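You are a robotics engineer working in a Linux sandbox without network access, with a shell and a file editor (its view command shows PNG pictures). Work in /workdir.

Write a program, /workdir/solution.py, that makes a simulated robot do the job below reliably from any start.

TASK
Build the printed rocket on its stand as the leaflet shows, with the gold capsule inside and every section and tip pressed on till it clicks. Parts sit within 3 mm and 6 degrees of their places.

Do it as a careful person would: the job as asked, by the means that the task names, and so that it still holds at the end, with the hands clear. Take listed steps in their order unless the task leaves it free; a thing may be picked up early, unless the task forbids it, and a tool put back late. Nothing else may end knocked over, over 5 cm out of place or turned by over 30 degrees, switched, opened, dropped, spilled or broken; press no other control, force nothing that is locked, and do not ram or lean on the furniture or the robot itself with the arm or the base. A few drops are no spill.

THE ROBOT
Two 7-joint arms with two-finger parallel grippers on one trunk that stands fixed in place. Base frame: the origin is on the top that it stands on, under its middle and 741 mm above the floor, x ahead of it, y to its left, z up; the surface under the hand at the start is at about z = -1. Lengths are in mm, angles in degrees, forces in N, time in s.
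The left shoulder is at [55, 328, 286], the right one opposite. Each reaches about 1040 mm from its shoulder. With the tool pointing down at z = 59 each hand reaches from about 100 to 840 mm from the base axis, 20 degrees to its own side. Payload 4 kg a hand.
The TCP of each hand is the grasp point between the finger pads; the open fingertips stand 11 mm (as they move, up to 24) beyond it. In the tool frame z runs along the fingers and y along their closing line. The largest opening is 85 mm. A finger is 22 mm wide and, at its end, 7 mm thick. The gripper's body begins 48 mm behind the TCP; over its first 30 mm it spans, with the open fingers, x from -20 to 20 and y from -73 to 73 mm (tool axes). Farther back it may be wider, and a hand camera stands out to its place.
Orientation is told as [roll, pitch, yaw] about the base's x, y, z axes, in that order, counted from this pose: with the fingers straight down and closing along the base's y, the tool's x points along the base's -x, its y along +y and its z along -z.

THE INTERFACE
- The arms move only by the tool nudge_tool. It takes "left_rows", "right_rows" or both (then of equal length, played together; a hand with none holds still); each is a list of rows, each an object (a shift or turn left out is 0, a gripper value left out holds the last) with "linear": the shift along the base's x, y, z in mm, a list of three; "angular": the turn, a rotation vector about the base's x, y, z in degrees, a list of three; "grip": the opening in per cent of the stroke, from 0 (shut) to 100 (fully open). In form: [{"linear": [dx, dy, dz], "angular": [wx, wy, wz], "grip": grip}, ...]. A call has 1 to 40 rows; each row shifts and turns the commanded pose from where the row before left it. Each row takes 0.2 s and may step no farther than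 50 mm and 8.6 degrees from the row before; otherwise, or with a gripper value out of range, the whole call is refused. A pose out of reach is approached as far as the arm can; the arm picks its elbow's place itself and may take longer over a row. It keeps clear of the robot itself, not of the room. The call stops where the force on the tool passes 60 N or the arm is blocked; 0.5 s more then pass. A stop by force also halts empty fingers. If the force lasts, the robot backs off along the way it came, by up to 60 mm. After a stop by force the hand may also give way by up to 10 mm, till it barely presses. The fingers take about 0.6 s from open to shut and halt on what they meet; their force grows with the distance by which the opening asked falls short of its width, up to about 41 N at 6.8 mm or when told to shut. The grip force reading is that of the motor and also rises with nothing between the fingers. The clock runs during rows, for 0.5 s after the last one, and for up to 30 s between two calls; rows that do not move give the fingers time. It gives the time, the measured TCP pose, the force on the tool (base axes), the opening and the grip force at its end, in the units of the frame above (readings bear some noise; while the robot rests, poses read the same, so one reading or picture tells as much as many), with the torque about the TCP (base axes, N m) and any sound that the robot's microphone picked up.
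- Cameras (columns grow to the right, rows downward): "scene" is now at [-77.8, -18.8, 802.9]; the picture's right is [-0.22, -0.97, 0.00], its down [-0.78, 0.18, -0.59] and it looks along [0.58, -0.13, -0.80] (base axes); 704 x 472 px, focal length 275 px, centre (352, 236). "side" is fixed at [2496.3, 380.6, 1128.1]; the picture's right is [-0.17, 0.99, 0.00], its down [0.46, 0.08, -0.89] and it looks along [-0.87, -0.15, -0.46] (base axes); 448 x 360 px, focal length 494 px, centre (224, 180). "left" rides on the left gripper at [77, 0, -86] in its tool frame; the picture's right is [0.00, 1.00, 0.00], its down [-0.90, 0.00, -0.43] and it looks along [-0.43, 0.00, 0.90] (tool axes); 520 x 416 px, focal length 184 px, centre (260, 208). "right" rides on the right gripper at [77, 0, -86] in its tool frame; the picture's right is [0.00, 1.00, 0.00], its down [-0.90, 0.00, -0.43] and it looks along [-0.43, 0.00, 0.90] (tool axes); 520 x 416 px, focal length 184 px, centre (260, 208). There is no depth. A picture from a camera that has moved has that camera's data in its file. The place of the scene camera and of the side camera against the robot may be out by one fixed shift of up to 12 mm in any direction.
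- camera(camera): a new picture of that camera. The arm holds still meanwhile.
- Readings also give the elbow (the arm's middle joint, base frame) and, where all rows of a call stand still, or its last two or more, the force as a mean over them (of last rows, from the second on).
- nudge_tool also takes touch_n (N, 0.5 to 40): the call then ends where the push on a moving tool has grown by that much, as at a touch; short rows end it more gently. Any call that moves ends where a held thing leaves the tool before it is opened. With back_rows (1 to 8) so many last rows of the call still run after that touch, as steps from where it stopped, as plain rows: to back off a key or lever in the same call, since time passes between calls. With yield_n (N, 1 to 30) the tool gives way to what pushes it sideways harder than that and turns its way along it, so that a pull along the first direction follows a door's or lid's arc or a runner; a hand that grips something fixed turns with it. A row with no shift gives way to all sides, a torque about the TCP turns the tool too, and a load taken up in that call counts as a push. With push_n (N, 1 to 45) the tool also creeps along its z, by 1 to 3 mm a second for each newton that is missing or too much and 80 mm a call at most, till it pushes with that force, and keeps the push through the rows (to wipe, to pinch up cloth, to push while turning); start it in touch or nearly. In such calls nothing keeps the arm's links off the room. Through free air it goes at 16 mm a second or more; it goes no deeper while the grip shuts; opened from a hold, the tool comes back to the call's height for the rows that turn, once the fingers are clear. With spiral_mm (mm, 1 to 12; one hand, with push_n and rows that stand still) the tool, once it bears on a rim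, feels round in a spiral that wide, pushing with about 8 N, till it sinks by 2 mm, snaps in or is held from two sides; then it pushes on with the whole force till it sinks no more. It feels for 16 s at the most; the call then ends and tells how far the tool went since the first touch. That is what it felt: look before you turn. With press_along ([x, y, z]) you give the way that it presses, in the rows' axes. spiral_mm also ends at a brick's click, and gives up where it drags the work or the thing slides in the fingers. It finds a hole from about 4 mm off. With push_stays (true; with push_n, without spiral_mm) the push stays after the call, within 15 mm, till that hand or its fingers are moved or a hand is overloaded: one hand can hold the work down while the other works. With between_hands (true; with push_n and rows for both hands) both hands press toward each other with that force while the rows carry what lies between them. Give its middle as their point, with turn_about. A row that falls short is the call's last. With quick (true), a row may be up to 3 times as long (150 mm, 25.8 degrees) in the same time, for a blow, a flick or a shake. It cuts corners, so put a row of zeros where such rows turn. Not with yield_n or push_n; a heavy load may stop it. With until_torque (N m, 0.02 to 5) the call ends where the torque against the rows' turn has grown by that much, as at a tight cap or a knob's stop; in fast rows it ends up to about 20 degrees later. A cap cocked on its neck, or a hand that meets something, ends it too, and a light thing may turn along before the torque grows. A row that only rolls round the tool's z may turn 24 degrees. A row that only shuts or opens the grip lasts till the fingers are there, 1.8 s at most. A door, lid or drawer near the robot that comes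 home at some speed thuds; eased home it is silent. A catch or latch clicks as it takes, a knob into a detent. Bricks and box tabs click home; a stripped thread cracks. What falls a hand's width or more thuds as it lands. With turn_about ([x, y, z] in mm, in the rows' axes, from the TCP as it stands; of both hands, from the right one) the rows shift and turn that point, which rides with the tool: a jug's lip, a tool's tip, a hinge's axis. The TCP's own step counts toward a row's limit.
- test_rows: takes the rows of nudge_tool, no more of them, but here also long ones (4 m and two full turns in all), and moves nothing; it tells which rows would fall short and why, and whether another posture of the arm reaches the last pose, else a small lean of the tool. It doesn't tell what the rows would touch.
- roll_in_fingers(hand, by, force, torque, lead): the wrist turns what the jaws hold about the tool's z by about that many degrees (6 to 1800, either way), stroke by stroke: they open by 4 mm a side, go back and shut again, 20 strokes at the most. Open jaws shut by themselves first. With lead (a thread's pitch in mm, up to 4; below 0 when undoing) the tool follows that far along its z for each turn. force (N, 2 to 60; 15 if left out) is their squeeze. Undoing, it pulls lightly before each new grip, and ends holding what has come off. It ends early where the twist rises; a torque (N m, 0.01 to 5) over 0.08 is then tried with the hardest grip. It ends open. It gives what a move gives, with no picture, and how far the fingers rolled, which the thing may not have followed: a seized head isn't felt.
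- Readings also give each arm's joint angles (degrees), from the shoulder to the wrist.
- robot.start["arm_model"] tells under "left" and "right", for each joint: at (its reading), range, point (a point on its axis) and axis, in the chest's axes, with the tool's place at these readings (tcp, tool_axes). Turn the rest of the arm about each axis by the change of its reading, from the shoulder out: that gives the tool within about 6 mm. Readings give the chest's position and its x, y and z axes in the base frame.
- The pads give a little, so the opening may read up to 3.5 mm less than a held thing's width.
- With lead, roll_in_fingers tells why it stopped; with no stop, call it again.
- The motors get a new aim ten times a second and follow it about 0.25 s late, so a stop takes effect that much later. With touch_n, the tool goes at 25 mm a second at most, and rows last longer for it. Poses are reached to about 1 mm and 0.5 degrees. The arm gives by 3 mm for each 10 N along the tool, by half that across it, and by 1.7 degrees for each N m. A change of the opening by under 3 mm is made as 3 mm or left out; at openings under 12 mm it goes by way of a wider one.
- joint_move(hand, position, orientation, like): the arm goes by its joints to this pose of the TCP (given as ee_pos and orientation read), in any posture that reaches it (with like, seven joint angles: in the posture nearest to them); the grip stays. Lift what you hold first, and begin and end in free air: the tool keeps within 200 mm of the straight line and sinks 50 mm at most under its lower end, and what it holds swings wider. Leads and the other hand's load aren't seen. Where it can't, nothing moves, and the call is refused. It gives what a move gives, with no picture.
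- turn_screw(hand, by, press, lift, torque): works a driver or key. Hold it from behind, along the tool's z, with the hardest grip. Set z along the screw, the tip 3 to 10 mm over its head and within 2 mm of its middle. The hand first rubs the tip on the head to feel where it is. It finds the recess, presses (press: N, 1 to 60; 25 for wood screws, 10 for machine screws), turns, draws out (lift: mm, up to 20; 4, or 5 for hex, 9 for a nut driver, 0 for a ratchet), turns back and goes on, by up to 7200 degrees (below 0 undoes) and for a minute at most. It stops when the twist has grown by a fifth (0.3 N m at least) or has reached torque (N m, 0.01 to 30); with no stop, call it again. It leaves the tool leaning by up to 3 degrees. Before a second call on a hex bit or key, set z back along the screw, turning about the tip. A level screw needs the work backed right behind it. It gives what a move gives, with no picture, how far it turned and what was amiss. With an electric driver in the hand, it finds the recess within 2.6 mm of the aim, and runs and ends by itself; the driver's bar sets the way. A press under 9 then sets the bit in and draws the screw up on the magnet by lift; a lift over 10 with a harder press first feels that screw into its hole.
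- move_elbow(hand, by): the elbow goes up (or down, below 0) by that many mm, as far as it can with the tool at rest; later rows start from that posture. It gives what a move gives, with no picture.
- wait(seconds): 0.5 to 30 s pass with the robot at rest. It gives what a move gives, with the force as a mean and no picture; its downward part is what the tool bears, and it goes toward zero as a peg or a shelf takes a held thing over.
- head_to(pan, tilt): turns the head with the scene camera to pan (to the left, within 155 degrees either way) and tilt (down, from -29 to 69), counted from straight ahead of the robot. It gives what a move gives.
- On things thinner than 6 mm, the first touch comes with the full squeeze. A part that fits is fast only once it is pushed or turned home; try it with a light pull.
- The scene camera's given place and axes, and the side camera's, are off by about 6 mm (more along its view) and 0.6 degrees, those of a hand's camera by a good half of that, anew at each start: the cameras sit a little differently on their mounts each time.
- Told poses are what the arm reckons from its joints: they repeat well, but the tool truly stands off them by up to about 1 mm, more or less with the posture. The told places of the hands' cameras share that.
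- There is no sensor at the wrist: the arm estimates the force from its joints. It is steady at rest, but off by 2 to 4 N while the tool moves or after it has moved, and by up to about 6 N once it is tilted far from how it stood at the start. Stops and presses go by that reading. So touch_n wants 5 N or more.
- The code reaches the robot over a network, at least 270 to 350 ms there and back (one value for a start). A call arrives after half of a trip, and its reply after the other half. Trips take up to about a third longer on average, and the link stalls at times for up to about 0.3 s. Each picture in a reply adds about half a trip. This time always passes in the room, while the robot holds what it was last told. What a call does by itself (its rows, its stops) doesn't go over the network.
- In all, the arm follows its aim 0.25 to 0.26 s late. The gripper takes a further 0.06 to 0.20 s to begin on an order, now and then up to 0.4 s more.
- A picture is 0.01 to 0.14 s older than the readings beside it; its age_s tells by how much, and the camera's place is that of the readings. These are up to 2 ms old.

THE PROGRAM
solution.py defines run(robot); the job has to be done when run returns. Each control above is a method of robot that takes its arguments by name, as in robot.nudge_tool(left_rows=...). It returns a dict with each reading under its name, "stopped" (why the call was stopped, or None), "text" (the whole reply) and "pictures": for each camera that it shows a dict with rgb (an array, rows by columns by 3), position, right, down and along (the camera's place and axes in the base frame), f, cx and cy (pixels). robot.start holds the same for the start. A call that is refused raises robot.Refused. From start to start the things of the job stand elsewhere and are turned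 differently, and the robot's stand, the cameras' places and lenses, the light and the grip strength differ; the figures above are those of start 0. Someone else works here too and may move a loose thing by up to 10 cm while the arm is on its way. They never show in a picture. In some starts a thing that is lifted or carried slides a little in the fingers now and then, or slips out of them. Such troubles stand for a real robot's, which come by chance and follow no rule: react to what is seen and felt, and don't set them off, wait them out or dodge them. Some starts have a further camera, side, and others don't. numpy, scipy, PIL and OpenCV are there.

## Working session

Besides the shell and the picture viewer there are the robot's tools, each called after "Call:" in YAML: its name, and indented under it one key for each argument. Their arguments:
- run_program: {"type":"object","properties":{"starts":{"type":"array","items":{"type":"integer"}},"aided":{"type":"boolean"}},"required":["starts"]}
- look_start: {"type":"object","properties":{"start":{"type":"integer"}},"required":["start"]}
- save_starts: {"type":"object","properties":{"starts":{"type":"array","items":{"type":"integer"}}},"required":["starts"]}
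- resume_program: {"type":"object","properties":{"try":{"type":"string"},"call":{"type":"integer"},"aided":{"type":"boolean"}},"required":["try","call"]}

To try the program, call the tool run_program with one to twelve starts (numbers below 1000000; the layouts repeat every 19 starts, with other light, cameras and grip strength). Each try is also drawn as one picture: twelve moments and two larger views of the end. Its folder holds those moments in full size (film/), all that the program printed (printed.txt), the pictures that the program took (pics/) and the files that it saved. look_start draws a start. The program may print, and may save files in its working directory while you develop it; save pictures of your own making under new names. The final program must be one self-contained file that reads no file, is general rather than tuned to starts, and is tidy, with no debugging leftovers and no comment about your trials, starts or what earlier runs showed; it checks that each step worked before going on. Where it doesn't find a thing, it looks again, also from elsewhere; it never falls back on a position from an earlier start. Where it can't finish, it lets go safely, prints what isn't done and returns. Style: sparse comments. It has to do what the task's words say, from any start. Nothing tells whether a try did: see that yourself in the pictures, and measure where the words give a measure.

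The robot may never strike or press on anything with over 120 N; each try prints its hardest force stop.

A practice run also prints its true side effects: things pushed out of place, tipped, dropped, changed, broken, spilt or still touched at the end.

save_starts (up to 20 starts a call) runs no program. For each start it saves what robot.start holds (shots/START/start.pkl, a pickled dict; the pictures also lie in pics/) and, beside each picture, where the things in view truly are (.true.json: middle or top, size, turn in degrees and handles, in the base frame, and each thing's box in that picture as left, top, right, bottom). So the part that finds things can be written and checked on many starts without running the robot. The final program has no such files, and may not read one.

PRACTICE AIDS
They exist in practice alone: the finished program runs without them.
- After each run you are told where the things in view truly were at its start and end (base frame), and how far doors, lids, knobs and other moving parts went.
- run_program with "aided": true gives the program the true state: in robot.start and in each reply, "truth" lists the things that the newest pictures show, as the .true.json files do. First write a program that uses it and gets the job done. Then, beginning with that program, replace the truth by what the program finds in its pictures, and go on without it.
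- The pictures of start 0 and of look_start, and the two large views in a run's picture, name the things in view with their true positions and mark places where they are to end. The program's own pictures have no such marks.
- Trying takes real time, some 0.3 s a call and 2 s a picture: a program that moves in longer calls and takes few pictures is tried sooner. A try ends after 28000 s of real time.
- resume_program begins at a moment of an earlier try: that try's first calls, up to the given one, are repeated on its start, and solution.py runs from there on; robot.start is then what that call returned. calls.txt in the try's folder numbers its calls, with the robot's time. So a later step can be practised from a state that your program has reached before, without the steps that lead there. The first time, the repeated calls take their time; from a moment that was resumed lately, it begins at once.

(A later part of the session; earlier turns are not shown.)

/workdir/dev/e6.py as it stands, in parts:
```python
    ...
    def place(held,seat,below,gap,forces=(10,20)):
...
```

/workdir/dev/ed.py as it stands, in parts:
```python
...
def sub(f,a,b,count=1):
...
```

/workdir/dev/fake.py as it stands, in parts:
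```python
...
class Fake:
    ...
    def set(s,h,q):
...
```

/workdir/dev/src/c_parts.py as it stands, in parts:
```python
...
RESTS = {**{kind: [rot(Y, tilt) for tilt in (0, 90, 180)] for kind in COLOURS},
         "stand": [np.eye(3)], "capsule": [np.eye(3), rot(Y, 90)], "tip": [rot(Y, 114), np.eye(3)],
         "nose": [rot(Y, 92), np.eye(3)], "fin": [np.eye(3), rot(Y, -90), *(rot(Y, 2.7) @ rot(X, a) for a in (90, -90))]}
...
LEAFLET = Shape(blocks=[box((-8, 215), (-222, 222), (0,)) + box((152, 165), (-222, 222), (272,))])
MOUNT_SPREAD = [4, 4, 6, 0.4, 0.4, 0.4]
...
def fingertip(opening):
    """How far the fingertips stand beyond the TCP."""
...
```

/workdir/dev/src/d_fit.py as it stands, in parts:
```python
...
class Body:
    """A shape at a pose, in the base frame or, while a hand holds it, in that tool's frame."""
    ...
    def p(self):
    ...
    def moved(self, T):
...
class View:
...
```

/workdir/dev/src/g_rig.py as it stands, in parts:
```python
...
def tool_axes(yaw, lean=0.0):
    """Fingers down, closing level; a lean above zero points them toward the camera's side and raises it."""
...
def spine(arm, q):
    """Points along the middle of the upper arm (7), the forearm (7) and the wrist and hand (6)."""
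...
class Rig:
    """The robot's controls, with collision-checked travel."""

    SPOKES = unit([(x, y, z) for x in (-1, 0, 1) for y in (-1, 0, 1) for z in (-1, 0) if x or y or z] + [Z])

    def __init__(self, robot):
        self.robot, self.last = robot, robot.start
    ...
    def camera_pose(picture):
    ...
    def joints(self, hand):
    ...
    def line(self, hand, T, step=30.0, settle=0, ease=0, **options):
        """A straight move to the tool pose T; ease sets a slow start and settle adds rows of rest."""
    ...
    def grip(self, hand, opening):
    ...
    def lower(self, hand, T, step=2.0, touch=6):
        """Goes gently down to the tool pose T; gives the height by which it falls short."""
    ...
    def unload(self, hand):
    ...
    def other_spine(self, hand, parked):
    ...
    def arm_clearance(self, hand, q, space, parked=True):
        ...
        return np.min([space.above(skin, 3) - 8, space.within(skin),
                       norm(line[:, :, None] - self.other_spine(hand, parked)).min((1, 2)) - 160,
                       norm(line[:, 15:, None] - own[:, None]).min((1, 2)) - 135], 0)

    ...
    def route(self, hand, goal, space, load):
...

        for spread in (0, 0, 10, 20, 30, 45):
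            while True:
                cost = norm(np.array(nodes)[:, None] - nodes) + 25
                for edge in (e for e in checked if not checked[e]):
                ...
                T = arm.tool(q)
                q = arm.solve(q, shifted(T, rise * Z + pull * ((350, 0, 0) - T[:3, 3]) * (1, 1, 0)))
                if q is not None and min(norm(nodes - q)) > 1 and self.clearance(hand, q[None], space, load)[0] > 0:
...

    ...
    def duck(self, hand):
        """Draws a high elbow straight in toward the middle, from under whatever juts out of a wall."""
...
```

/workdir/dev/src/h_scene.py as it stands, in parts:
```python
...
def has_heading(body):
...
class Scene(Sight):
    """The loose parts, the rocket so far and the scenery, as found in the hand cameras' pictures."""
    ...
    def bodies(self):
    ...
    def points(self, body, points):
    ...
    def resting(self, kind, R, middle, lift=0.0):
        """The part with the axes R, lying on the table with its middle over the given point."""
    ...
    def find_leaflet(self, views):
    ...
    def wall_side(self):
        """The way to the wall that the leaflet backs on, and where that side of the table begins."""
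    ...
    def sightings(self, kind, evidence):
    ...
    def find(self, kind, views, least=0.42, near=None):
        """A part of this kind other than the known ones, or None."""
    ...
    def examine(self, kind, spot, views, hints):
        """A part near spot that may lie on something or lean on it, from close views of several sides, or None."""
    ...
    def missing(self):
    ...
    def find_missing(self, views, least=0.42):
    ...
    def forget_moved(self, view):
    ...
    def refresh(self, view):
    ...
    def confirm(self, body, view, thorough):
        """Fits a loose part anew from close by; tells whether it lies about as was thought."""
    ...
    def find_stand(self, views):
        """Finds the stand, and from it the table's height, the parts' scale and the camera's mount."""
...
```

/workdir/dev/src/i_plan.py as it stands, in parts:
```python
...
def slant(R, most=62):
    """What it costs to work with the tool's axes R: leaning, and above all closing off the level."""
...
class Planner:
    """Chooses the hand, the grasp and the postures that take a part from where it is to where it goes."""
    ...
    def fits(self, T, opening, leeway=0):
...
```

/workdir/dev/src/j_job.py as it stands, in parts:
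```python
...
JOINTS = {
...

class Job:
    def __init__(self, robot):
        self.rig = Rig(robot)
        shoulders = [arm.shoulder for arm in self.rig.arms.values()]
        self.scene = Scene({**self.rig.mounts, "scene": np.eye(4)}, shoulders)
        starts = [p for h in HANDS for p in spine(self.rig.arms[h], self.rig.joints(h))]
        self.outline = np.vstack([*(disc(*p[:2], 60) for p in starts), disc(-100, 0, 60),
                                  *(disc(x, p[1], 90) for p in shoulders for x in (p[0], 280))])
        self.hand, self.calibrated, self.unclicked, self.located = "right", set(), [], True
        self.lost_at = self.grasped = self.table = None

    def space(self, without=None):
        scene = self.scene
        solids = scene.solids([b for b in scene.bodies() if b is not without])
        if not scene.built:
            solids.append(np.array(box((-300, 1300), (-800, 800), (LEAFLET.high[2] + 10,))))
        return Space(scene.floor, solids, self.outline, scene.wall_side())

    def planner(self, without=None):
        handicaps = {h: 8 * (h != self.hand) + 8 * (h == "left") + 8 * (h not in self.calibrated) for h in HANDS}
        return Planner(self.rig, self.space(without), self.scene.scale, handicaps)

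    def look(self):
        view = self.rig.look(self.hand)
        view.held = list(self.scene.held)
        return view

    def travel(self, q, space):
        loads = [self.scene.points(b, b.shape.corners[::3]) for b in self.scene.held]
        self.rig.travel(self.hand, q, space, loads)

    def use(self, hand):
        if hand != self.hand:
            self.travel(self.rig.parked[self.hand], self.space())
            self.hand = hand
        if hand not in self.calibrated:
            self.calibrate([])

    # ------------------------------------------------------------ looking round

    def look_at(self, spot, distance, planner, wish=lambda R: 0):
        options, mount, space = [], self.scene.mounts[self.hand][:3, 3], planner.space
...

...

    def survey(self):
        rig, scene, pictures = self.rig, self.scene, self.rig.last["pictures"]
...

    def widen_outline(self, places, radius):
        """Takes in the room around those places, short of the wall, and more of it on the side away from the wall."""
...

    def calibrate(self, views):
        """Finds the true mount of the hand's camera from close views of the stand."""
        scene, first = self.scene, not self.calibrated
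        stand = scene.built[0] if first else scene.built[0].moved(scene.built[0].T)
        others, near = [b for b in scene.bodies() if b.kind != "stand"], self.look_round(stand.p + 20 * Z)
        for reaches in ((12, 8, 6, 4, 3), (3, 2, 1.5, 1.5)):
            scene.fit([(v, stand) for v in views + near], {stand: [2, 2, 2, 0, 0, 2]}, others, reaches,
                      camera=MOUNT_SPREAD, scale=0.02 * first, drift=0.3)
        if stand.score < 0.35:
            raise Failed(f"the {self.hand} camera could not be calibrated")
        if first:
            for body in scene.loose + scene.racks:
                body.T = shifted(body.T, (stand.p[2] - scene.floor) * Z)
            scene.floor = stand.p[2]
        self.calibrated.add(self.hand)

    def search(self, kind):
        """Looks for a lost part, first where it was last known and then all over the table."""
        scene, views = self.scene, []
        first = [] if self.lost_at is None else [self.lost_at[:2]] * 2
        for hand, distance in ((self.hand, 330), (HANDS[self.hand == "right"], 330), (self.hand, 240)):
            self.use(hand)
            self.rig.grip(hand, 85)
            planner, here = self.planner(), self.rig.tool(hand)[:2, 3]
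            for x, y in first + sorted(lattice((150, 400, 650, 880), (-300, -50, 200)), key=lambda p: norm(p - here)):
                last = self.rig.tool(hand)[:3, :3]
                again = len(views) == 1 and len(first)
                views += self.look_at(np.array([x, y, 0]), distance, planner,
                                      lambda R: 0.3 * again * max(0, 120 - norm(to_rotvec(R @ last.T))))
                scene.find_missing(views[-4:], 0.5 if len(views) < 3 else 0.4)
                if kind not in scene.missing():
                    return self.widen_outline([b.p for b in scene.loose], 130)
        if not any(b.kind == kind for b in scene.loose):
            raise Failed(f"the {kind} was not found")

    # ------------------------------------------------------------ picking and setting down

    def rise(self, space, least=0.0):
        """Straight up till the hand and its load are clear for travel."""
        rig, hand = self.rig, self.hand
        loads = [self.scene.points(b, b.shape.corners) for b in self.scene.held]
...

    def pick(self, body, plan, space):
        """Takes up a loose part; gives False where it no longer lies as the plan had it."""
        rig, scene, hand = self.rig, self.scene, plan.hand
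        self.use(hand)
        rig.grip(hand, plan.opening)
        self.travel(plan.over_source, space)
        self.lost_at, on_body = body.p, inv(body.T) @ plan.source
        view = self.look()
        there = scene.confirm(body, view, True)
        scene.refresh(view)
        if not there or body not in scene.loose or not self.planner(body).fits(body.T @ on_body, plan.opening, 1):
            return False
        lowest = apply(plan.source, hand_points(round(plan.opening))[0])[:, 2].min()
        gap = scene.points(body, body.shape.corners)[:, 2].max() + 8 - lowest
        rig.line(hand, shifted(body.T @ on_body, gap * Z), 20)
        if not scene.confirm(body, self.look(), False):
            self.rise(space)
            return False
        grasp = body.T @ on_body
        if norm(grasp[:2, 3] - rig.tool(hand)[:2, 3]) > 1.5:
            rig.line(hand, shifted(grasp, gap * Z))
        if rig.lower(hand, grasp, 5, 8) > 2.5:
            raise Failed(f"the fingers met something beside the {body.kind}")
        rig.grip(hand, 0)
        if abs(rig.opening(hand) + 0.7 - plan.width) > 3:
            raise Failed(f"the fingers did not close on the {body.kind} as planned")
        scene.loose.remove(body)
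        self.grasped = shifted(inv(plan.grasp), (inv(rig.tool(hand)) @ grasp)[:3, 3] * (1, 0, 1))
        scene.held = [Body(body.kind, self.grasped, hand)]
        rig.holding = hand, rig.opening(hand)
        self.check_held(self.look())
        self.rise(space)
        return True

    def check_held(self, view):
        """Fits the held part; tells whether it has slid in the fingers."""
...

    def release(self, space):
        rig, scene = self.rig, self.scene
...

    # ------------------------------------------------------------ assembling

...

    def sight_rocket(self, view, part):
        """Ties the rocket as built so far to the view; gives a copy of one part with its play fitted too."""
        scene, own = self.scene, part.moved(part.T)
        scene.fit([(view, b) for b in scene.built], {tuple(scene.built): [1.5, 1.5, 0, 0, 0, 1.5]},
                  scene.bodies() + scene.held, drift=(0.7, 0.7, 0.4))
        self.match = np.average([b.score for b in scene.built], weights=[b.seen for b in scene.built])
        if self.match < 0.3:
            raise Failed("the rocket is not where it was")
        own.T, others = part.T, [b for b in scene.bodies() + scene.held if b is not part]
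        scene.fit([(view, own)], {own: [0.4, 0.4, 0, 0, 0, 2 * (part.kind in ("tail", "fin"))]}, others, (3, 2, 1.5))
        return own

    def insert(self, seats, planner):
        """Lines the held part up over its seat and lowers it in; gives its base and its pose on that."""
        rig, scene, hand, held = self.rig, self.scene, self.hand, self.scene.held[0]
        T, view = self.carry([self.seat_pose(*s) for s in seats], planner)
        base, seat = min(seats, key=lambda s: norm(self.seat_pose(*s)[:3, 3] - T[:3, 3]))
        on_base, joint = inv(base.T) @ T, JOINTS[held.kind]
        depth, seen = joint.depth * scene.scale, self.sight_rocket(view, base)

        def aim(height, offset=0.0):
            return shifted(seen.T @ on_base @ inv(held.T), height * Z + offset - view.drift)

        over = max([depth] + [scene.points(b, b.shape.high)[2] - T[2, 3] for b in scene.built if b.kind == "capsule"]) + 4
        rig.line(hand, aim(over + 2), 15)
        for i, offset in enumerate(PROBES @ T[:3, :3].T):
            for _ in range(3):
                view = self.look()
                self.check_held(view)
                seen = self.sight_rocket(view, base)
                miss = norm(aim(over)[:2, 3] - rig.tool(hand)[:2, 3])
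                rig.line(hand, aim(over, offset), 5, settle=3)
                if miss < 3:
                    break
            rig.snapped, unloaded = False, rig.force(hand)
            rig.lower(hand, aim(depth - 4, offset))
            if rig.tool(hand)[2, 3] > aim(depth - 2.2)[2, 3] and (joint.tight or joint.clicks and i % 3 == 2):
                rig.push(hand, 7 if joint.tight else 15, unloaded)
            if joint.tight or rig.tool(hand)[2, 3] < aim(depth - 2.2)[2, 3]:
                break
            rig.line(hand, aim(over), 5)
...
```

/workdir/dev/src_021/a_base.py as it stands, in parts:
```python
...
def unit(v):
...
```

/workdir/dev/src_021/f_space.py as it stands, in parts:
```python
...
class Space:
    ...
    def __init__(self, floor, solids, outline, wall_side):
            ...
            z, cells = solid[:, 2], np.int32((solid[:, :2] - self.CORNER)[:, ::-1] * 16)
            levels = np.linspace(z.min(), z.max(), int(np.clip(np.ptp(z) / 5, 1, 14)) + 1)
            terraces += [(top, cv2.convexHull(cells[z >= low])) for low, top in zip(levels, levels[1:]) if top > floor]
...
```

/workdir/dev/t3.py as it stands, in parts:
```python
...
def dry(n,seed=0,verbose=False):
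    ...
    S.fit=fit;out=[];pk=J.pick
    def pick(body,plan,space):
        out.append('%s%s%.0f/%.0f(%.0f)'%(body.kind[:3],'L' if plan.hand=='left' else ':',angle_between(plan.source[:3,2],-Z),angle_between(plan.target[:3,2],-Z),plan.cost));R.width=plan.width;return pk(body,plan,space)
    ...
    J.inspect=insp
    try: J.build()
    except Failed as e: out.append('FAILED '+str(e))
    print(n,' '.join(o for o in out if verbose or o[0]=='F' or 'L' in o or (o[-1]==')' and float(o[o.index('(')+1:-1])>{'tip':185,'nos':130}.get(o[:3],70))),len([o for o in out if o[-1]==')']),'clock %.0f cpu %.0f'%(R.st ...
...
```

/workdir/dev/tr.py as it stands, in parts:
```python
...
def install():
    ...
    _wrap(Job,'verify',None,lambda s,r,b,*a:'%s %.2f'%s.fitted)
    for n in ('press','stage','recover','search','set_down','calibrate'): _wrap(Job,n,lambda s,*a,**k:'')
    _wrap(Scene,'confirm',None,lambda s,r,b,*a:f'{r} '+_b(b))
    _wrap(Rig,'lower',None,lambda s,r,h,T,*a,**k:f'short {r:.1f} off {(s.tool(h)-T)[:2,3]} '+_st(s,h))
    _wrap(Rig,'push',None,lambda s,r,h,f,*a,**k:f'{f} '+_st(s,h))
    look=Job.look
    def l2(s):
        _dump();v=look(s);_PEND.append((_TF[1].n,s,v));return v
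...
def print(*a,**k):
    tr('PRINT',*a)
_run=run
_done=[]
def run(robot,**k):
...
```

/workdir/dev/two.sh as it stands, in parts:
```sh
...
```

```bash
cd /workdir/dev; export OMP_NUM_THREADS=1; python3 - <<'E'
from ed import *
sub('f_space','np.ptp(z) / 5, 1, 14)','np.ptp(z) / 5, 1, 28)')
sub('g_rig','''if x or y or z] + [Z])
''','''if x or y or z] + [Z])
    RADII = np.array([70] * 16 + [88, 88, 68, 40])
''')
sub('g_rig','''                       norm(line[:, :, None] - self.other_spine(hand, parked)).min((1, 2)) - 160,
                       norm(line[:, 15:, None] - own[:, None]).min((1, 2)) - 135], 0)''','''                       ((norm(line[:, :, None] - self.other_spine(hand, parked)) - self.RADII).min(2) - self.RADII).min(1),
                       (norm(line[:, 15:, None] - own[:, None]).min(2) - self.RADII[15:]).min(1) - 48], 0)''')
sub('g_rig','''        for spread in (0, 0, 10, 20, 30, 45):
            while True:
''','''        for spread in (0, 5, 10, 20, 25, 30, 35, 45, 50, 60):
            for _ in range(150):
''')
sub('g_rig','''                q = arm.solve(q, shifted(T, rise * Z + pull * ((350, 0, 0) - T[:3, 3]) * (1, 1, 0)))''',
'''                q = arm.solve(q, shifted(T, (1 + spread / 30) * (rise * Z + pull * ((350, 0, 0) - T[:3, 3]) * (1, 1, 0))))''')
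s=open('src/j_job.py').read()
head=s[:s.index('class Job:')]
looks=s[s.index('    def look_at('):s.index('    def survey(')]
widen=s[s.index('    def widen_outline('):s.index('    def calibrate(')]
rise=s[s.index('    # ------------------------------------------------------------ picking'):s.index('    def pick(')]
held=s[s.index('    def check_held('):s.index('    def release(')]
seats=s[s.index('    # ------------------------------------------------------------ assembling'):s.index('    def sight_rocket(')]
open('src/j_job.py','w').write(head+'''class Job:
    def __init__(self, robot):
        self.rig = Rig(robot)
        shoulders = [arm.shoulder for arm in self.rig.arms.values()]
        self.scene = Scene({**self.rig.mounts, "scene": np.eye(4)}, shoulders)
        starts = [p for h in HANDS for p in spine(self.rig.arms[h], self.rig.joints(h))]
        self.outline = np.vstack([*(disc(*p[:2], 60) for p in starts), disc(-100, 0, 60),
                                  *(disc(x, p[1], 90) for p in shoulders for x in (p[0], 280))])
        self.hand, self.calibrated, self.unclicked, self.located = "right", set(), [], False
        self.lost_at = self.grasped = self.table = None

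    def space(self, without=None):
        scene = self.scene
        solids = scene.solids([b for b in scene.bodies() if b is not without])
        if not scene.built:
            solids.append(np.array(box((-300, 1300), (-800, 800), (LEAFLET.high[2] + 10,))))
        return Space(scene.floor, solids, self.outline, scene.wall_side())

    def planner(self, without=None):
        handicaps = {h: 8 * (h != self.hand) + 8 * (h == "left") + 8 * (h not in self.calibrated) for h in HANDS}
        return Planner(self.rig, self.space(without), self.scene.scale, handicaps)

    def look(self):
        view = self.rig.look(self.hand)
        view.held = list(self.scene.held)
        return view

    def travel(self, q, space):
        loads = [self.scene.points(b, b.shape.corners[::3]) for b in self.scene.held]
        self.rig.travel(self.hand, q, space, loads)

    def use(self, hand):
        if hand != self.hand:
            self.travel(self.rig.parked[self.hand], self.space())
            self.hand = hand
        if hand not in self.calibrated:
            self.calibrate([])

    def choose_parking(self, hand, planner):
        side = self.rig.arms[hand].shoulder[1]
        places = lattice((160, 240, 280), np.array([0.9, 1, 1.3, 1.6]) * side, [325])
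        options = [(0.1 * p[0] - 0.1 * abs(p[1]) - sum(0.3 * min(400, norm((p - b.p)[:2])) for b in self.scene.built),
                    pose(p, tool_axes(yaw))) for p in places for yaw in range(0, 360, 45)]
        q = planner.best(hand, options, 85)[2]
        self.rig.parked[hand] = self.rig.joints(hand) if q is None else q

    # ------------------------------------------------------------ looking round

'''+looks+'''    def get_clear(self):
        """Finds the leaflet in the first pictures, raises both hands over it and parks the left one."""
        rig, scene, pictures = self.rig, self.scene, self.rig.last["pictures"]
        overview = View("scene", pictures["scene"], rig.camera_pose(pictures["scene"]), 0)
        scene.find_leaflet([overview, *(rig.view(h, pictures[h]) for h in HANDS)])
        self.widen_outline([(570, 150), (570, -290)], 130)
        planner = self.planner()
        for hand in HANDS:
            rise = 4 - planner.space.headroom(apply(rig.tool(hand), hand_points(85)[0]))
            if rise > 0:
                rig.shift(hand, rise * Z)
            rig.duck(hand)
        self.choose_parking("left", planner)
        try:
            rig.travel("left", rig.parked["left"], planner.space)
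        except Failed:
            rig.parked["left"] = rig.joints("left")

    def overview(self, distance):
        planner = self.planner()
        self.rig.grip(self.hand, 85)
        return [view for x, y in SURVEY for view in self.look_at(np.array([x, y, 0]), distance, planner)]

    def survey(self):
        """Finds the leaflet, the stand and the parts."""
        rig, scene = self.rig, self.scene
        scene.mounts.update(rig.mounts)
        scene.scale, scene.floor, scene.built, scene.loose, scene.racks = 1.0, -4.0, [], [], []
        views = [self.look()] + self.overview(rig.random.uniform(400, 450))
        scene.find_leaflet(views)
        scene.find_stand(views)
        if not scene.built:
            raise Failed("the stand was not found")
        scene.find_leaflet(views)
        scene.find_missing(views)
        for body in scene.loose:
            body.sure = True
        self.widen_outline([b.p for b in scene.loose + scene.built], 160)
        self.table = ConvexHull([b.p[:2] for b in scene.loose + scene.built] + [a.shoulder[:2] for a in rig.arms.values()])
        self.calibrate(views)
        self.choose_parking("right", self.planner())

    def find_rocket(self):
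        """Finds the stand anew, and takes along what has been built on it."""
        scene, built = self.scene, self.scene.built
        scene.built = []
        try:
            stand = scene.find("stand", self.overview(self.rig.random.uniform(380, 450)), 0.25, built[0].p)
        finally:
            scene.built = built
        if stand:
            move = pose((stand.p - built[0].p) * (1, 1, 0) + built[0].p, stand.T[:3, :3])
            move = max((move @ turned(Z, a) @ inv(built[0].T) for a in (0, 180)), key=np.trace)
            for body in built:
                body.T = move @ body.T

'''+widen+'''    def calibrate(self, views):
        """Finds the true mount of the hand's camera from close views of the stand."""
        scene, first = self.scene, not self.calibrated
        stand = scene.built[0] if first else scene.built[0].moved(scene.built[0].T)
        others, near = [b for b in scene.bodies() if b.kind != "stand"], self.look_round(stand.p + 20 * Z)
        for reaches in ((12, 8, 6, 4, 3), (3, 2, 1.5, 1.5)):
            scene.fit([(v, stand) for v in views + near], {stand: [2, 2, 2, 0, 0, 2]}, others, reaches,
                      camera=MOUNT_SPREAD, scale=0.02 * first, drift=0.3)
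        for view in near:
            scene.fit([(view, stand)], {}, others, [1.5])
            if stand.score < 0.35:
                scene.mounts[self.hand], self.located = self.rig.mounts[self.hand], False
                raise Failed(f"the {self.hand} camera does not show the stand as expected")
        if first:
            for body in scene.loose + scene.racks:
                body.T = shifted(body.T, (stand.p[2] - scene.floor) * Z)
            scene.floor = stand.p[2]
        self.calibrated.add(self.hand)

    def inspect(self, kind, spot, body=None):
        """Looks closely at how a part lies near spot, or whether a lost one lies there."""
        scene, views = self.scene, self.look_round(spot)
        scene.loose = [b for b in scene.loose if b is not body]
        for view in views:
            scene.forget_moved(view)
        hints = [shifted(self.seat_pose(*s), dz * Z) @ turned(Z, spin) for s in self.open_seats(kind)
                 for dz in (0, 6) for spin in range(0, 90 if kind == "tail" else 1, 15)]
        body = scene.examine(kind, spot, views, hints)
        if body:
            body.sure = True
            scene.loose.append(body)
            self.widen_outline([body.p], 160)
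        scene.find_missing(views, 0.55)
        return body is not None

    def search(self, kind):
        """Looks for a lost part, first where it was last known and then all over the table."""
        scene, lost_at, self.lost_at = self.scene, self.lost_at, None
        if lost_at is not None and self.inspect(kind, lost_at * (1, 1, 0) + 20 * Z):
            return
        for hand, distance in ((self.hand, 330), (HANDS[self.hand == "right"], 280)):
            self.use(hand)
            self.rig.grip(hand, 85)
            planner, here, views = self.planner(), self.rig.tool(hand)[:3, 3], []
            spots = lattice((150, 400, 650, 880), (-520, -290, -50, 200, 400), [0]) + self.rig.random.uniform(-40, 40, 3) * (1, 1, 0)
            for spot in sorted(spots[planner.space.within(spots[:, None]) > 50], key=lambda p: norm(p - here)):
                for view in self.look_at(spot, distance, planner):
                    views.append(view)
                    scene.forget_moved(view)
                    scene.find_missing(views[-4:], 0.45)
                if kind not in scene.missing():
                    return self.widen_outline([b.p for b in scene.loose], 160)
            evidence = {v: scene.evidence(v, kind, scene.bodies()) for v in views}
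            if any(self.inspect(kind, spot) for spot, _ in itertools.islice(scene.sightings(kind, evidence), 3)):
                return

'''+rise+'''    def pick(self, body, plan, space):
        """Takes up a loose part; gives False where it no longer lies as the plan had it."""
        rig, scene, hand = self.rig, self.scene, plan.hand
        self.use(hand)
        rig.grip(hand, plan.opening)
        self.travel(plan.over_source, space)
        self.lost_at, body.sure, on_body = body.p, False, inv(body.T) @ plan.source
        view = self.look()
        there = scene.confirm(body, view, True)
        scene.refresh(view)
        if not there or body not in scene.loose or not self.planner(body).fits(body.T @ on_body, plan.opening - 2, 1):
            return False
        lowest = apply(plan.source, hand_points(round(plan.opening))[0])[:, 2].min()
        gap = scene.points(body, body.shape.corners)[:, 2].max() + 8 - lowest
        rig.line(hand, shifted(body.T @ on_body, gap * Z), 20)
        if not scene.confirm(body, self.look(), False):
            self.rise(space)
            return False
        grasp = body.T @ on_body
        if norm(grasp[:2, 3] - rig.tool(hand)[:2, 3]) > 1.5:
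            rig.line(hand, shifted(grasp, gap * Z))
        if rig.lower(hand, grasp, 5, 8) > 2.5:
            raise Failed(f"the fingers met something beside the {body.kind}")
        rig.grip(hand, 0)
        if abs(rig.opening(hand) + 0.7 - plan.width) > 3:
            raise Failed(f"the fingers did not close on the {body.kind} as planned")
        scene.loose.remove(body)
        self.grasped = shifted(inv(plan.grasp), (inv(rig.tool(hand)) @ grasp)[:3, 3] * (1, 0, 1))
        scene.held = [Body(body.kind, self.grasped, hand)]
        rig.holding = hand, rig.opening(hand)
        self.check_held(self.look())
        self.rise(space)
        return True

'''+held+'''    def release(self, least=0.0):
        rig, scene = self.rig, self.scene
        rig.unload(self.hand)
        rig.holding, scene.held = None, []
        rig.grip(self.hand, max(14, rig.opening(self.hand) + 8))
        self.rise(self.space(), least)

    def free_spots(self, planner, count):
        """Open places on the table among the parts, within easy reach."""
        space, shoulder, edges = planner.space, self.rig.arms["right"].shoulder, self.table.equations
        spots = lattice(range(100, 700, 15), range(-450, 300, 15), [0])
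        spots = spots[(spots[:, :2] @ edges[:, :2].T + edges[:, 2]).max(1) < -10]
        free = cv2.distanceTransform(np.uint8(space.maps[0] < space.floor + 1), cv2.DIST_L2, 3)
        room = free[tuple(np.int32(spots[:, :2] - space.CORNER).T)]
        cost, chosen = 0.1 * abs(norm(spots[:, :2] - shoulder[:2]) - 450) - np.minimum(room, 100), []
        for i in np.argsort(cost):
            if room[i] > 42 and len(chosen) < count and all(norm(spots[i] - c) > 80 for c in chosen):
                chosen.append(spots[i])
        return chosen

    def lying_at(self, kind, R, spot, lift=0.0):
        yaws = range(0, 360, 30) if kind == "fin" or abs(R[2, 2]) < 0.99 else range(0, 90 if kind == "tail" else 1, 15)
        return [self.scene.resting(kind, rot(Z, yaw) @ R, spot, lift) for yaw in yaws]

    def set_down(self, targets, planner):
        rig, scene, held = self.rig, self.scene, self.scene.held[0]
        T, view = self.carry(targets, planner)
        scene.refresh(view)
        body = Body(held.kind, T)
        if self.space().above(scene.points(body, held.shape.corners), 2) < -2:
            raise Failed("the place to set it down is taken")
        rig.line(self.hand, shifted(T, 12 * Z) @ inv(held.T), 20)
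        rig.lower(self.hand, shifted(T, -3 * Z) @ inv(held.T))
        rig.unload(self.hand)
        self.lost_at, body.sure = body.p, True
        scene.loose.append(body)
        self.release()

    def stage(self, body, seats, planner):
        """Moves a part that cannot be seated from where it lies to a place or a side from which it can."""
        kind, fallback = body.kind, None
        rests = sorted((R for R in RESTS[kind] if R[2, 2] > -0.9), key=lambda R: -R[2, 2])
        for leeway, spot, R in itertools.product((0, 1), self.free_spots(planner, 3), rests):
            poses = self.lying_at(kind, R, spot)
            plan = planner.transfer(body, [b.T for b in poses], False, 200, leeway)
            if plan:
                fallback = fallback or (plan, [b.T for b in poses])
                targets = [b.T for b in poses if planner.transfer(b, seats, True, 200)]
                plan = planner.transfer(body, targets, False, 100 * leeway, leeway)
                if plan:
                    break
        else:
            if not fallback:
                return self.drag(body, planner)
            plan, targets = fallback
        if self.pick(body, plan, planner.space):
            self.set_down(targets, planner)

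    def hover(self, points, opening, planner, way=np.zeros(3)):
        """Takes the fingertips over one of the points, with room to move on by way; gives the tool's pose on it."""
        axes = [tool_axes(yaw, lean) for yaw, lean in lattice(range(0, 360, 15), (0, 8, -8, 16, -16, 24, -24, 40))]
        tools = [pose(p - R[:, 2] * fingertip(opening), R) for p in points for R in axes]
        options = [(3 * slant(T[:3, :3]), T) for T in tools
                   if not way.any() or all(planner.fits(shifted(T, k * way), opening) for k in (0, 0.5, 1))]
        plans = {h: planner.best(h, options, opening) for h in HANDS}
        hand = min(HANDS, key=lambda h: plans[h][0] + planner.handicaps[h])
        _, tool, q = plans[hand]
        if q is not None:
            self.use(hand)
            self.rig.grip(hand, opening)
            self.travel(q, planner.space)
        return tool

    def drag(self, body, planner):
        """Draws a part that the fingers cannot get round toward open room, with their tips on its top."""
        rig, scene, space, middle = self.rig, self.scene, planner.space, self.scene.middle(body)
        corners, ways = scene.points(body, body.shape.corners), disc(0, 0, 36)
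        crowding = [np.mean([space.height(corners + k * way, 3) > corners[:, 2].min() + 1 for k in (0.3, 0.6, 1)])
                    - 0.2 * unit(way) @ unit(middle - scene.built[0].p) + 0.1 * rig.random.random() for way in ways]
        tops = middle + np.vstack([0 * Z, disc(0, 0, 7)[::4]])
        tops[:, 2] = Space(scene.floor, scene.solids([body]), self.outline, scene.wall_side()).height(tops, 0)
        for way in ways[np.argsort(crowding)[:5]]:
            tool = self.hover(tops[tops[:, 2] > middle[2]], 0, planner, way)
            if tool is not None:
                rig.line(self.hand, shifted(tool, 12 * Z), 15)
                rig.lower(self.hand, shifted(tool, -9 * Z), 1, 5)
                rig.line(self.hand, shifted(rig.tool(self.hand), way - 2 * Z), 3, touch_n=15)
                body.sure = False
                return self.release()
        raise Failed(f"the {body.kind} is out of reach")

'''+seats+'''    def sight_rocket(self, view, part):
        """Ties the rocket as built so far to the view; gives a copy of one part with its play fitted too."""
        scene, own = self.scene, part.moved(part.T)
        scene.fit([(view, b) for b in scene.built], {tuple(scene.built): [1.5, 1.5, 0, 0, 0, 1.5]},
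                  scene.bodies() + scene.held, drift=(0.7, 0.7, 0.4))
        self.match = np.average([b.score for b in scene.built], weights=[b.seen for b in scene.built])
        if self.match < 0.35:
            self.located = False
            raise Failed("the rocket is not where it was")
        own.T, others = part.T, [b for b in scene.bodies() + scene.held if b is not part]
        scene.fit([(view, own)], {own: [0.4, 0.4, 0, 0, 0, 2 * (part.kind in ("tail", "fin"))]}, others, (3, 2, 1.5))
        return own

    def insert(self, seats, planner):
        """Lines the held part up over its seat and lowers it in; gives its base and its pose on that."""
        rig, scene, hand, held = self.rig, self.scene, self.hand, self.scene.held[0]
        T, view = self.carry([self.seat_pose(*s) for s in seats], planner)
        base, seat = min(seats, key=lambda s: norm(self.seat_pose(*s)[:3, 3] - T[:3, 3]))
        on_base, joint, as_planned = inv(base.T) @ T, JOINTS[held.kind], held.axis
        depth, seen = joint.depth * scene.scale, self.sight_rocket(view, base)

        def aim(height, offset=0.0):
            return shifted(seen.T @ on_base @ inv(held.T), height * Z + offset - view.drift)

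        def check_grasp(view):
            if self.check_held(view) and angle_between(held.axis, as_planned) > 7:
                raise Failed(f"the {held.kind} has turned in the fingers")

        over = max([depth] + [scene.points(b, b.shape.high)[2] - T[2, 3] for b in scene.built if b.kind == "capsule"]) + 4
        rig.line(hand, aim(over + 2), 15)
        for i, offset in enumerate(PROBES @ T[:3, :3].T):
            for _ in range(3):
                view = self.look()
                check_grasp(view)
                seen = self.sight_rocket(view, base)
                miss = norm(aim(over)[:2, 3] - rig.tool(hand)[:2, 3])
                rig.line(hand, aim(over, offset), 5, settle=3)
                if miss < 3:
                    break
            rig.snapped, unloaded, sunk = False, rig.force(hand), 0
            if rig.lower(hand, aim(depth - 4, offset)) > 1.8 and (joint.tight or joint.clicks and i % 3 == 2):
                sunk = rig.push(hand, 12 + i, unloaded, 1.8)
            if rig.tool(hand)[2, 3] < aim(depth - 2.2)[2, 3] or joint.tight and sunk > 0.7:
                break
            rig.line(hand, aim(over), 5)
        else:
            raise Failed(f"the {held.kind} does not go in")
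        if joint.tight:
            self.check_held(self.look())
        elif not rig.snapped and (rig.lower(hand, aim(-2.5, offset), 2.5) > 4 or joint.clicks):
            rig.push(hand, 20 if joint.clicks else 12, unloaded)
        rig.unload(hand)
        return base, on_base

    def verify(self, body, base):
        """Looks whether a part that was let go is on its seat, and how high; if not, it counts as lost."""
        scene, view, best = self.scene, self.look(), body.moved(body.T)
        self.sight_rocket(view, base)
        for height in np.arange(0, JOINTS[body.kind].depth + 2, 3):
            fitted = body.moved(shifted(body.T, height * Z))
            if height < 7 or best.score < 0.6:
                scene.fit([(view, fitted)], {fitted: [0.5, 0.5, 2, 0, 0, 2]}, [b for b in scene.bodies() if b is not body], (3, 2, 1.5))
            best = fitted if fitted.score > best.score + 0.02 else best
        self.fitted = best.p - body.p, best.score
        if best.score < 0.35 or norm((best.p - body.p)[:2]) > 3.5:
            raise Failed(f"the {body.kind} is not on its seat")
        return best.p[2] - body.p[2]

    def press(self, body, height, force):
        """Presses a part that stands that high over its seat home, from above."""
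        rig, scene = self.rig, self.scene
        opening, top = {"nose": 16, "tip": 8}.get(body.kind, 0), body.shape.high * Z + 14 * X * (body.kind == "fin")
        if opening:
            top = np.interp(opening / 2 / scene.scale, *body.shape.lathes[0][1][::-1].T) * Z
        tool = self.hover([scene.points(body, top) + height * Z], opening, self.planner(body))
        if tool is None:
            raise Failed(f"the {body.kind} cannot be reached from above")
        view, hand = self.look(), self.hand
        tool = shifted(tool, -body.p)
        tool = shifted(tool, self.sight_rocket(view, body).p - view.drift)
        rig.line(hand, shifted(tool, 9 * Z), 10, settle=3)
        unloaded = rig.force(hand)
        if any(rig.lower(hand, shifted(tool, -beyond * Z)) > 1 for beyond in (5, 9 + max(height, 0))):
            rig.push(hand, force, unloaded)
        self.release(20)

    def drive_home(self, body, height):
        if JOINTS[body.kind].clicks:
            for force in (44, 52):
                if not self.rig.snapped:
                    self.press(body, height, force)
            self.unclicked += [body.kind] * (not self.rig.snapped)
        elif height > 4:
            self.press(body, height, 12)

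    def found_seated(self, body, seats):
        """The pose on a seat of a lost part that has come to rest over it, or None."""
        for T in seats:
            offset = inv(T) @ body.T
            if offset[2, 2] > 0.985 and norm(offset[:2, 3]) < 3 and -3 < offset[2, 3] < JOINTS[body.kind].depth + 2:
                return T @ turned(Z, heading(offset[:3, 0]) * (body.kind == "tail"))
        return None

    def add(self, kind):
        """One attempt at the next part of that kind; tells whether it is on."""
        scene = self.scene
        if kind in scene.missing():
            self.search(kind)
        for body in [b for b in scene.loose if b.kind == kind and not b.sure]:
            self.inspect(kind, scene.middle(body), body)
        parts, seats = [b for b in scene.loose if b.kind == kind], self.open_seats(kind)
        if not parts:
            raise Failed(f"the {kind} was not found")
        targets = [self.seat_pose(*s) for s in seats]
        for body in [b for b in parts if norm((scene.middle(b) - scene.built[0].p)[:2]) < 95] or parts:
            planner, T = self.planner(body), self.found_seated(body, targets)
            plan = planner.transfer(body, targets, True)
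            if plan or T is not None:
                break
        else:
            self.stage(body, targets, planner)
            return False
        if T is not None:
            scene.loose.remove(body)
            return self.secure(Body(kind, T), None, body.p[2] - T[2, 3])
        self.rig.snapped = False
        if not self.pick(body, plan, planner.space):
            return False
        base, on_base = self.insert(seats, planner)
        return self.secure(Body(kind, base.T @ on_base), base)

    def secure(self, body, base, height=None):
        """Lets go of a part on its seat and sees to it that it is home; if that fails, it counts as lost."""
        self.scene.built.append(body)
        try:
            self.release()
            self.drive_home(body, self.verify(body, base) if height is None else height)
        except Failed:
            self.scene.built.remove(body)
            self.lost_at = body.p
            raise
        self.lost_at = None
        return True

    def recover(self, attempt):
        """Sets down whatever the hand still holds, and raises the hand."""
        rig, scene = self.rig, self.scene
        if scene.held and not rig.holding:
            scene.held, self.lost_at = [], rig.tool(self.hand)[:3, 3]
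            rig.robot.wait(seconds=2)
        if not scene.held:
            return self.release()
        planner, held = self.planner(), scene.held[0]
        rig.unload(self.hand)
        self.rise(planner.space)
        rests, lift = (RESTS[held.kind], 0) if attempt < 2 else ([(rig.tool(self.hand) @ held.T)[:3, :3]], 3 * (attempt - 2))
        self.set_down([b.T for spot in self.free_spots(planner, 2 + attempt) for R in rests
                       for b in self.lying_at(held.kind, R, spot, lift)], planner)

    def persist(self, name, step, attempts):
        """Tries a step till it gives True, freeing the hand after each failure."""
        for _ in range(attempts):
            try:
                if not self.located:
                    self.find_rocket() if self.calibrated else self.survey()
                    self.located = True
                if step():
                    return True
            except (Failed, self.rig.robot.Refused) as failure:
                print(f"{name}: {failure}")
                if not self.free_hand():
                    break
        return False

    def free_hand(self):
        for attempt in range(6):
            try:
                self.recover(attempt)
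                return True
            except (Failed, self.rig.robot.Refused) as failure:
                print(f"letting go: {failure}")
        return False

    def review(self):
        """Looks the finished rocket over from several sides and names what is amiss."""
        scene = self.scene
        views = self.look_round(scene.built[0].p + 90 * Z)
        for body in scene.built:
            fitted = body.moved(body.T)
            scene.fit([(v, fitted) for v in views], {fitted: [2, 2, 2, 2, 2, 2 * has_heading(body)]},
                      [b for b in scene.bodies() if b is not body])
            shift, turn = norm(fitted.p - body.p), norm(to_rotvec((fitted.T @ inv(body.T))[:3, :3]))
            self.reviewed(body.kind, fitted.p - body.p, "%.1f seen %.0f score %.2f" % (turn, fitted.seen, fitted.score))
            if fitted.seen > 40 and (shift > 3 or turn > 6 or fitted.score < 0.25):
                print(f"Not sure: the {body.kind} seems {shift:.1f} mm and {turn:.0f} degrees off its place.")
        return True

    def reviewed(self, *a):
        pass

    def park(self):
        self.travel(self.rig.parked[self.hand], self.space())
        return True

    def build(self):
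        self.get_clear()
        todo = list(ORDER)
        while todo and self.persist(todo[0], lambda: self.add(todo[0]), 14):
            todo.pop(0)
        if not todo:
            self.persist("last look", self.review, 2)
        if self.located and not self.scene.held:
            self.persist("parking", self.park, 2)
        if todo:
            print("Not done, still to be put on:", ", ".join(todo))
        if self.unclicked:
            print("Not done, pressed on without a click:", ", ".join(self.unclicked))
        if not todo and not self.unclicked:
            print("The rocket is built.")


def run(robot):
    try:
        Job(robot).build()
    except (Failed, robot.Refused) as failure:
        print(f"Not done, the rocket could not be begun: {failure}")
''')
sub('tr.py',"""('press','stage','recover','search','set_down','calibrate')""","""('press','stage','recover','search','set_down','calibrate','drag','find_rocket')""")
sub('tr.py',"""    look=Job.look
""","""    _wrap(Job,'inspect',None,lambda s,r,k,*a:f'{r} '+' | '.join(_b(b) for b in s.scene.loose if b.kind==k))
    Job.reviewed=lambda s,*a:tr('  REVIEW',*a)
    look=Job.look
""")
sub('tr.py',"f'{f} '+_st(s,h)","f'{f} sunk {r:.1f} '+_st(s,h)")
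sub('tr.py',"""    tr('PRINT',*a)
""","""    tr('PRINT',*a)
    if str(a[0]).startswith(('Not ','The ')): _print(*a)
""")
sub('t3.py',"    try: J.build()\n","    J.rig.lower=(lambda f:lambda h,T,*a:(f(h,T,*a),1.5)[1])(J.rig.lower)\n    try: J.build()\n")
E
./two.sh 0 | grep -v "is built" | cut -c1-400
```

```text
0 fin:30/30(78) finL8/8(91) finL0/0(34) finL8/7(58) colL0/0(38) tipL59/55(198) tanL8/7(26) banL23/22(68) cabL38/37(90) capL23/22(56) nosL35/60(141) 17 clock 654 cpu 30
2 boo:45/45(85) 18 clock 635 cpu 22
4 finL8/8(85) finL8/8(50) colL0/0(33) booL8/8(38) booL30/30(85) tip:54/60(204) nos:43/60(150) 17 clock 636 cpu 23
6  16 clock 549 cpu 15
8  16 clock 543 cpu 16
10 finL23/23(93) finL8/8(52) finL8/8(58) finL8/8(57) colL0/0(22) booL8/8(26) booL15/15(40) tipL61/55(187) 15 clock 589 cpu 17
12 nosL32/60(136) 16 clock 630 cpu 20
14 tipL24/19(110) tipL59/55(170) 17 clock 686 cpu 22
16 finL0/0(86) finL0/0(47) colL0/0(29) boo:15/15(77) tipL59/55(186) nos:42/53(147) 15 clock 606 cpu 25
18  16 clock 555 cpu 17
1 boo:45/45(97) tipL56/60(222) tip:59/55(192) 17 clock 681 cpu 22
3 boo:38/38(91) nos:43/60(193) 15 clock 537 cpu 15
5  16 clock 570 cpu 19
7 tipL59/55(193) tip:59/55(243) 15 clock 593 cpu 17
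9 tip:56/60(207) 16 clock 558 cpu 18
route failed [-112.3  -25.2  -80.7  103.4  154.9  -81.7   36.4] [-76.7 -30.1 -38.9 116.4 -18.4  87.9 132.4] {'armin': -108, 'handin': -225} ends {'handin': -10}
11  15 clock 528 cpu 18
13 tan:45/45(79) cab:38/37(78) 16 clock 580 cpu 16
15 fin:23/23(74) tipL24/21(113) tipL56/60(203) 16 clock 624 cpu 22
17  16 clock 568 cpu 16
```

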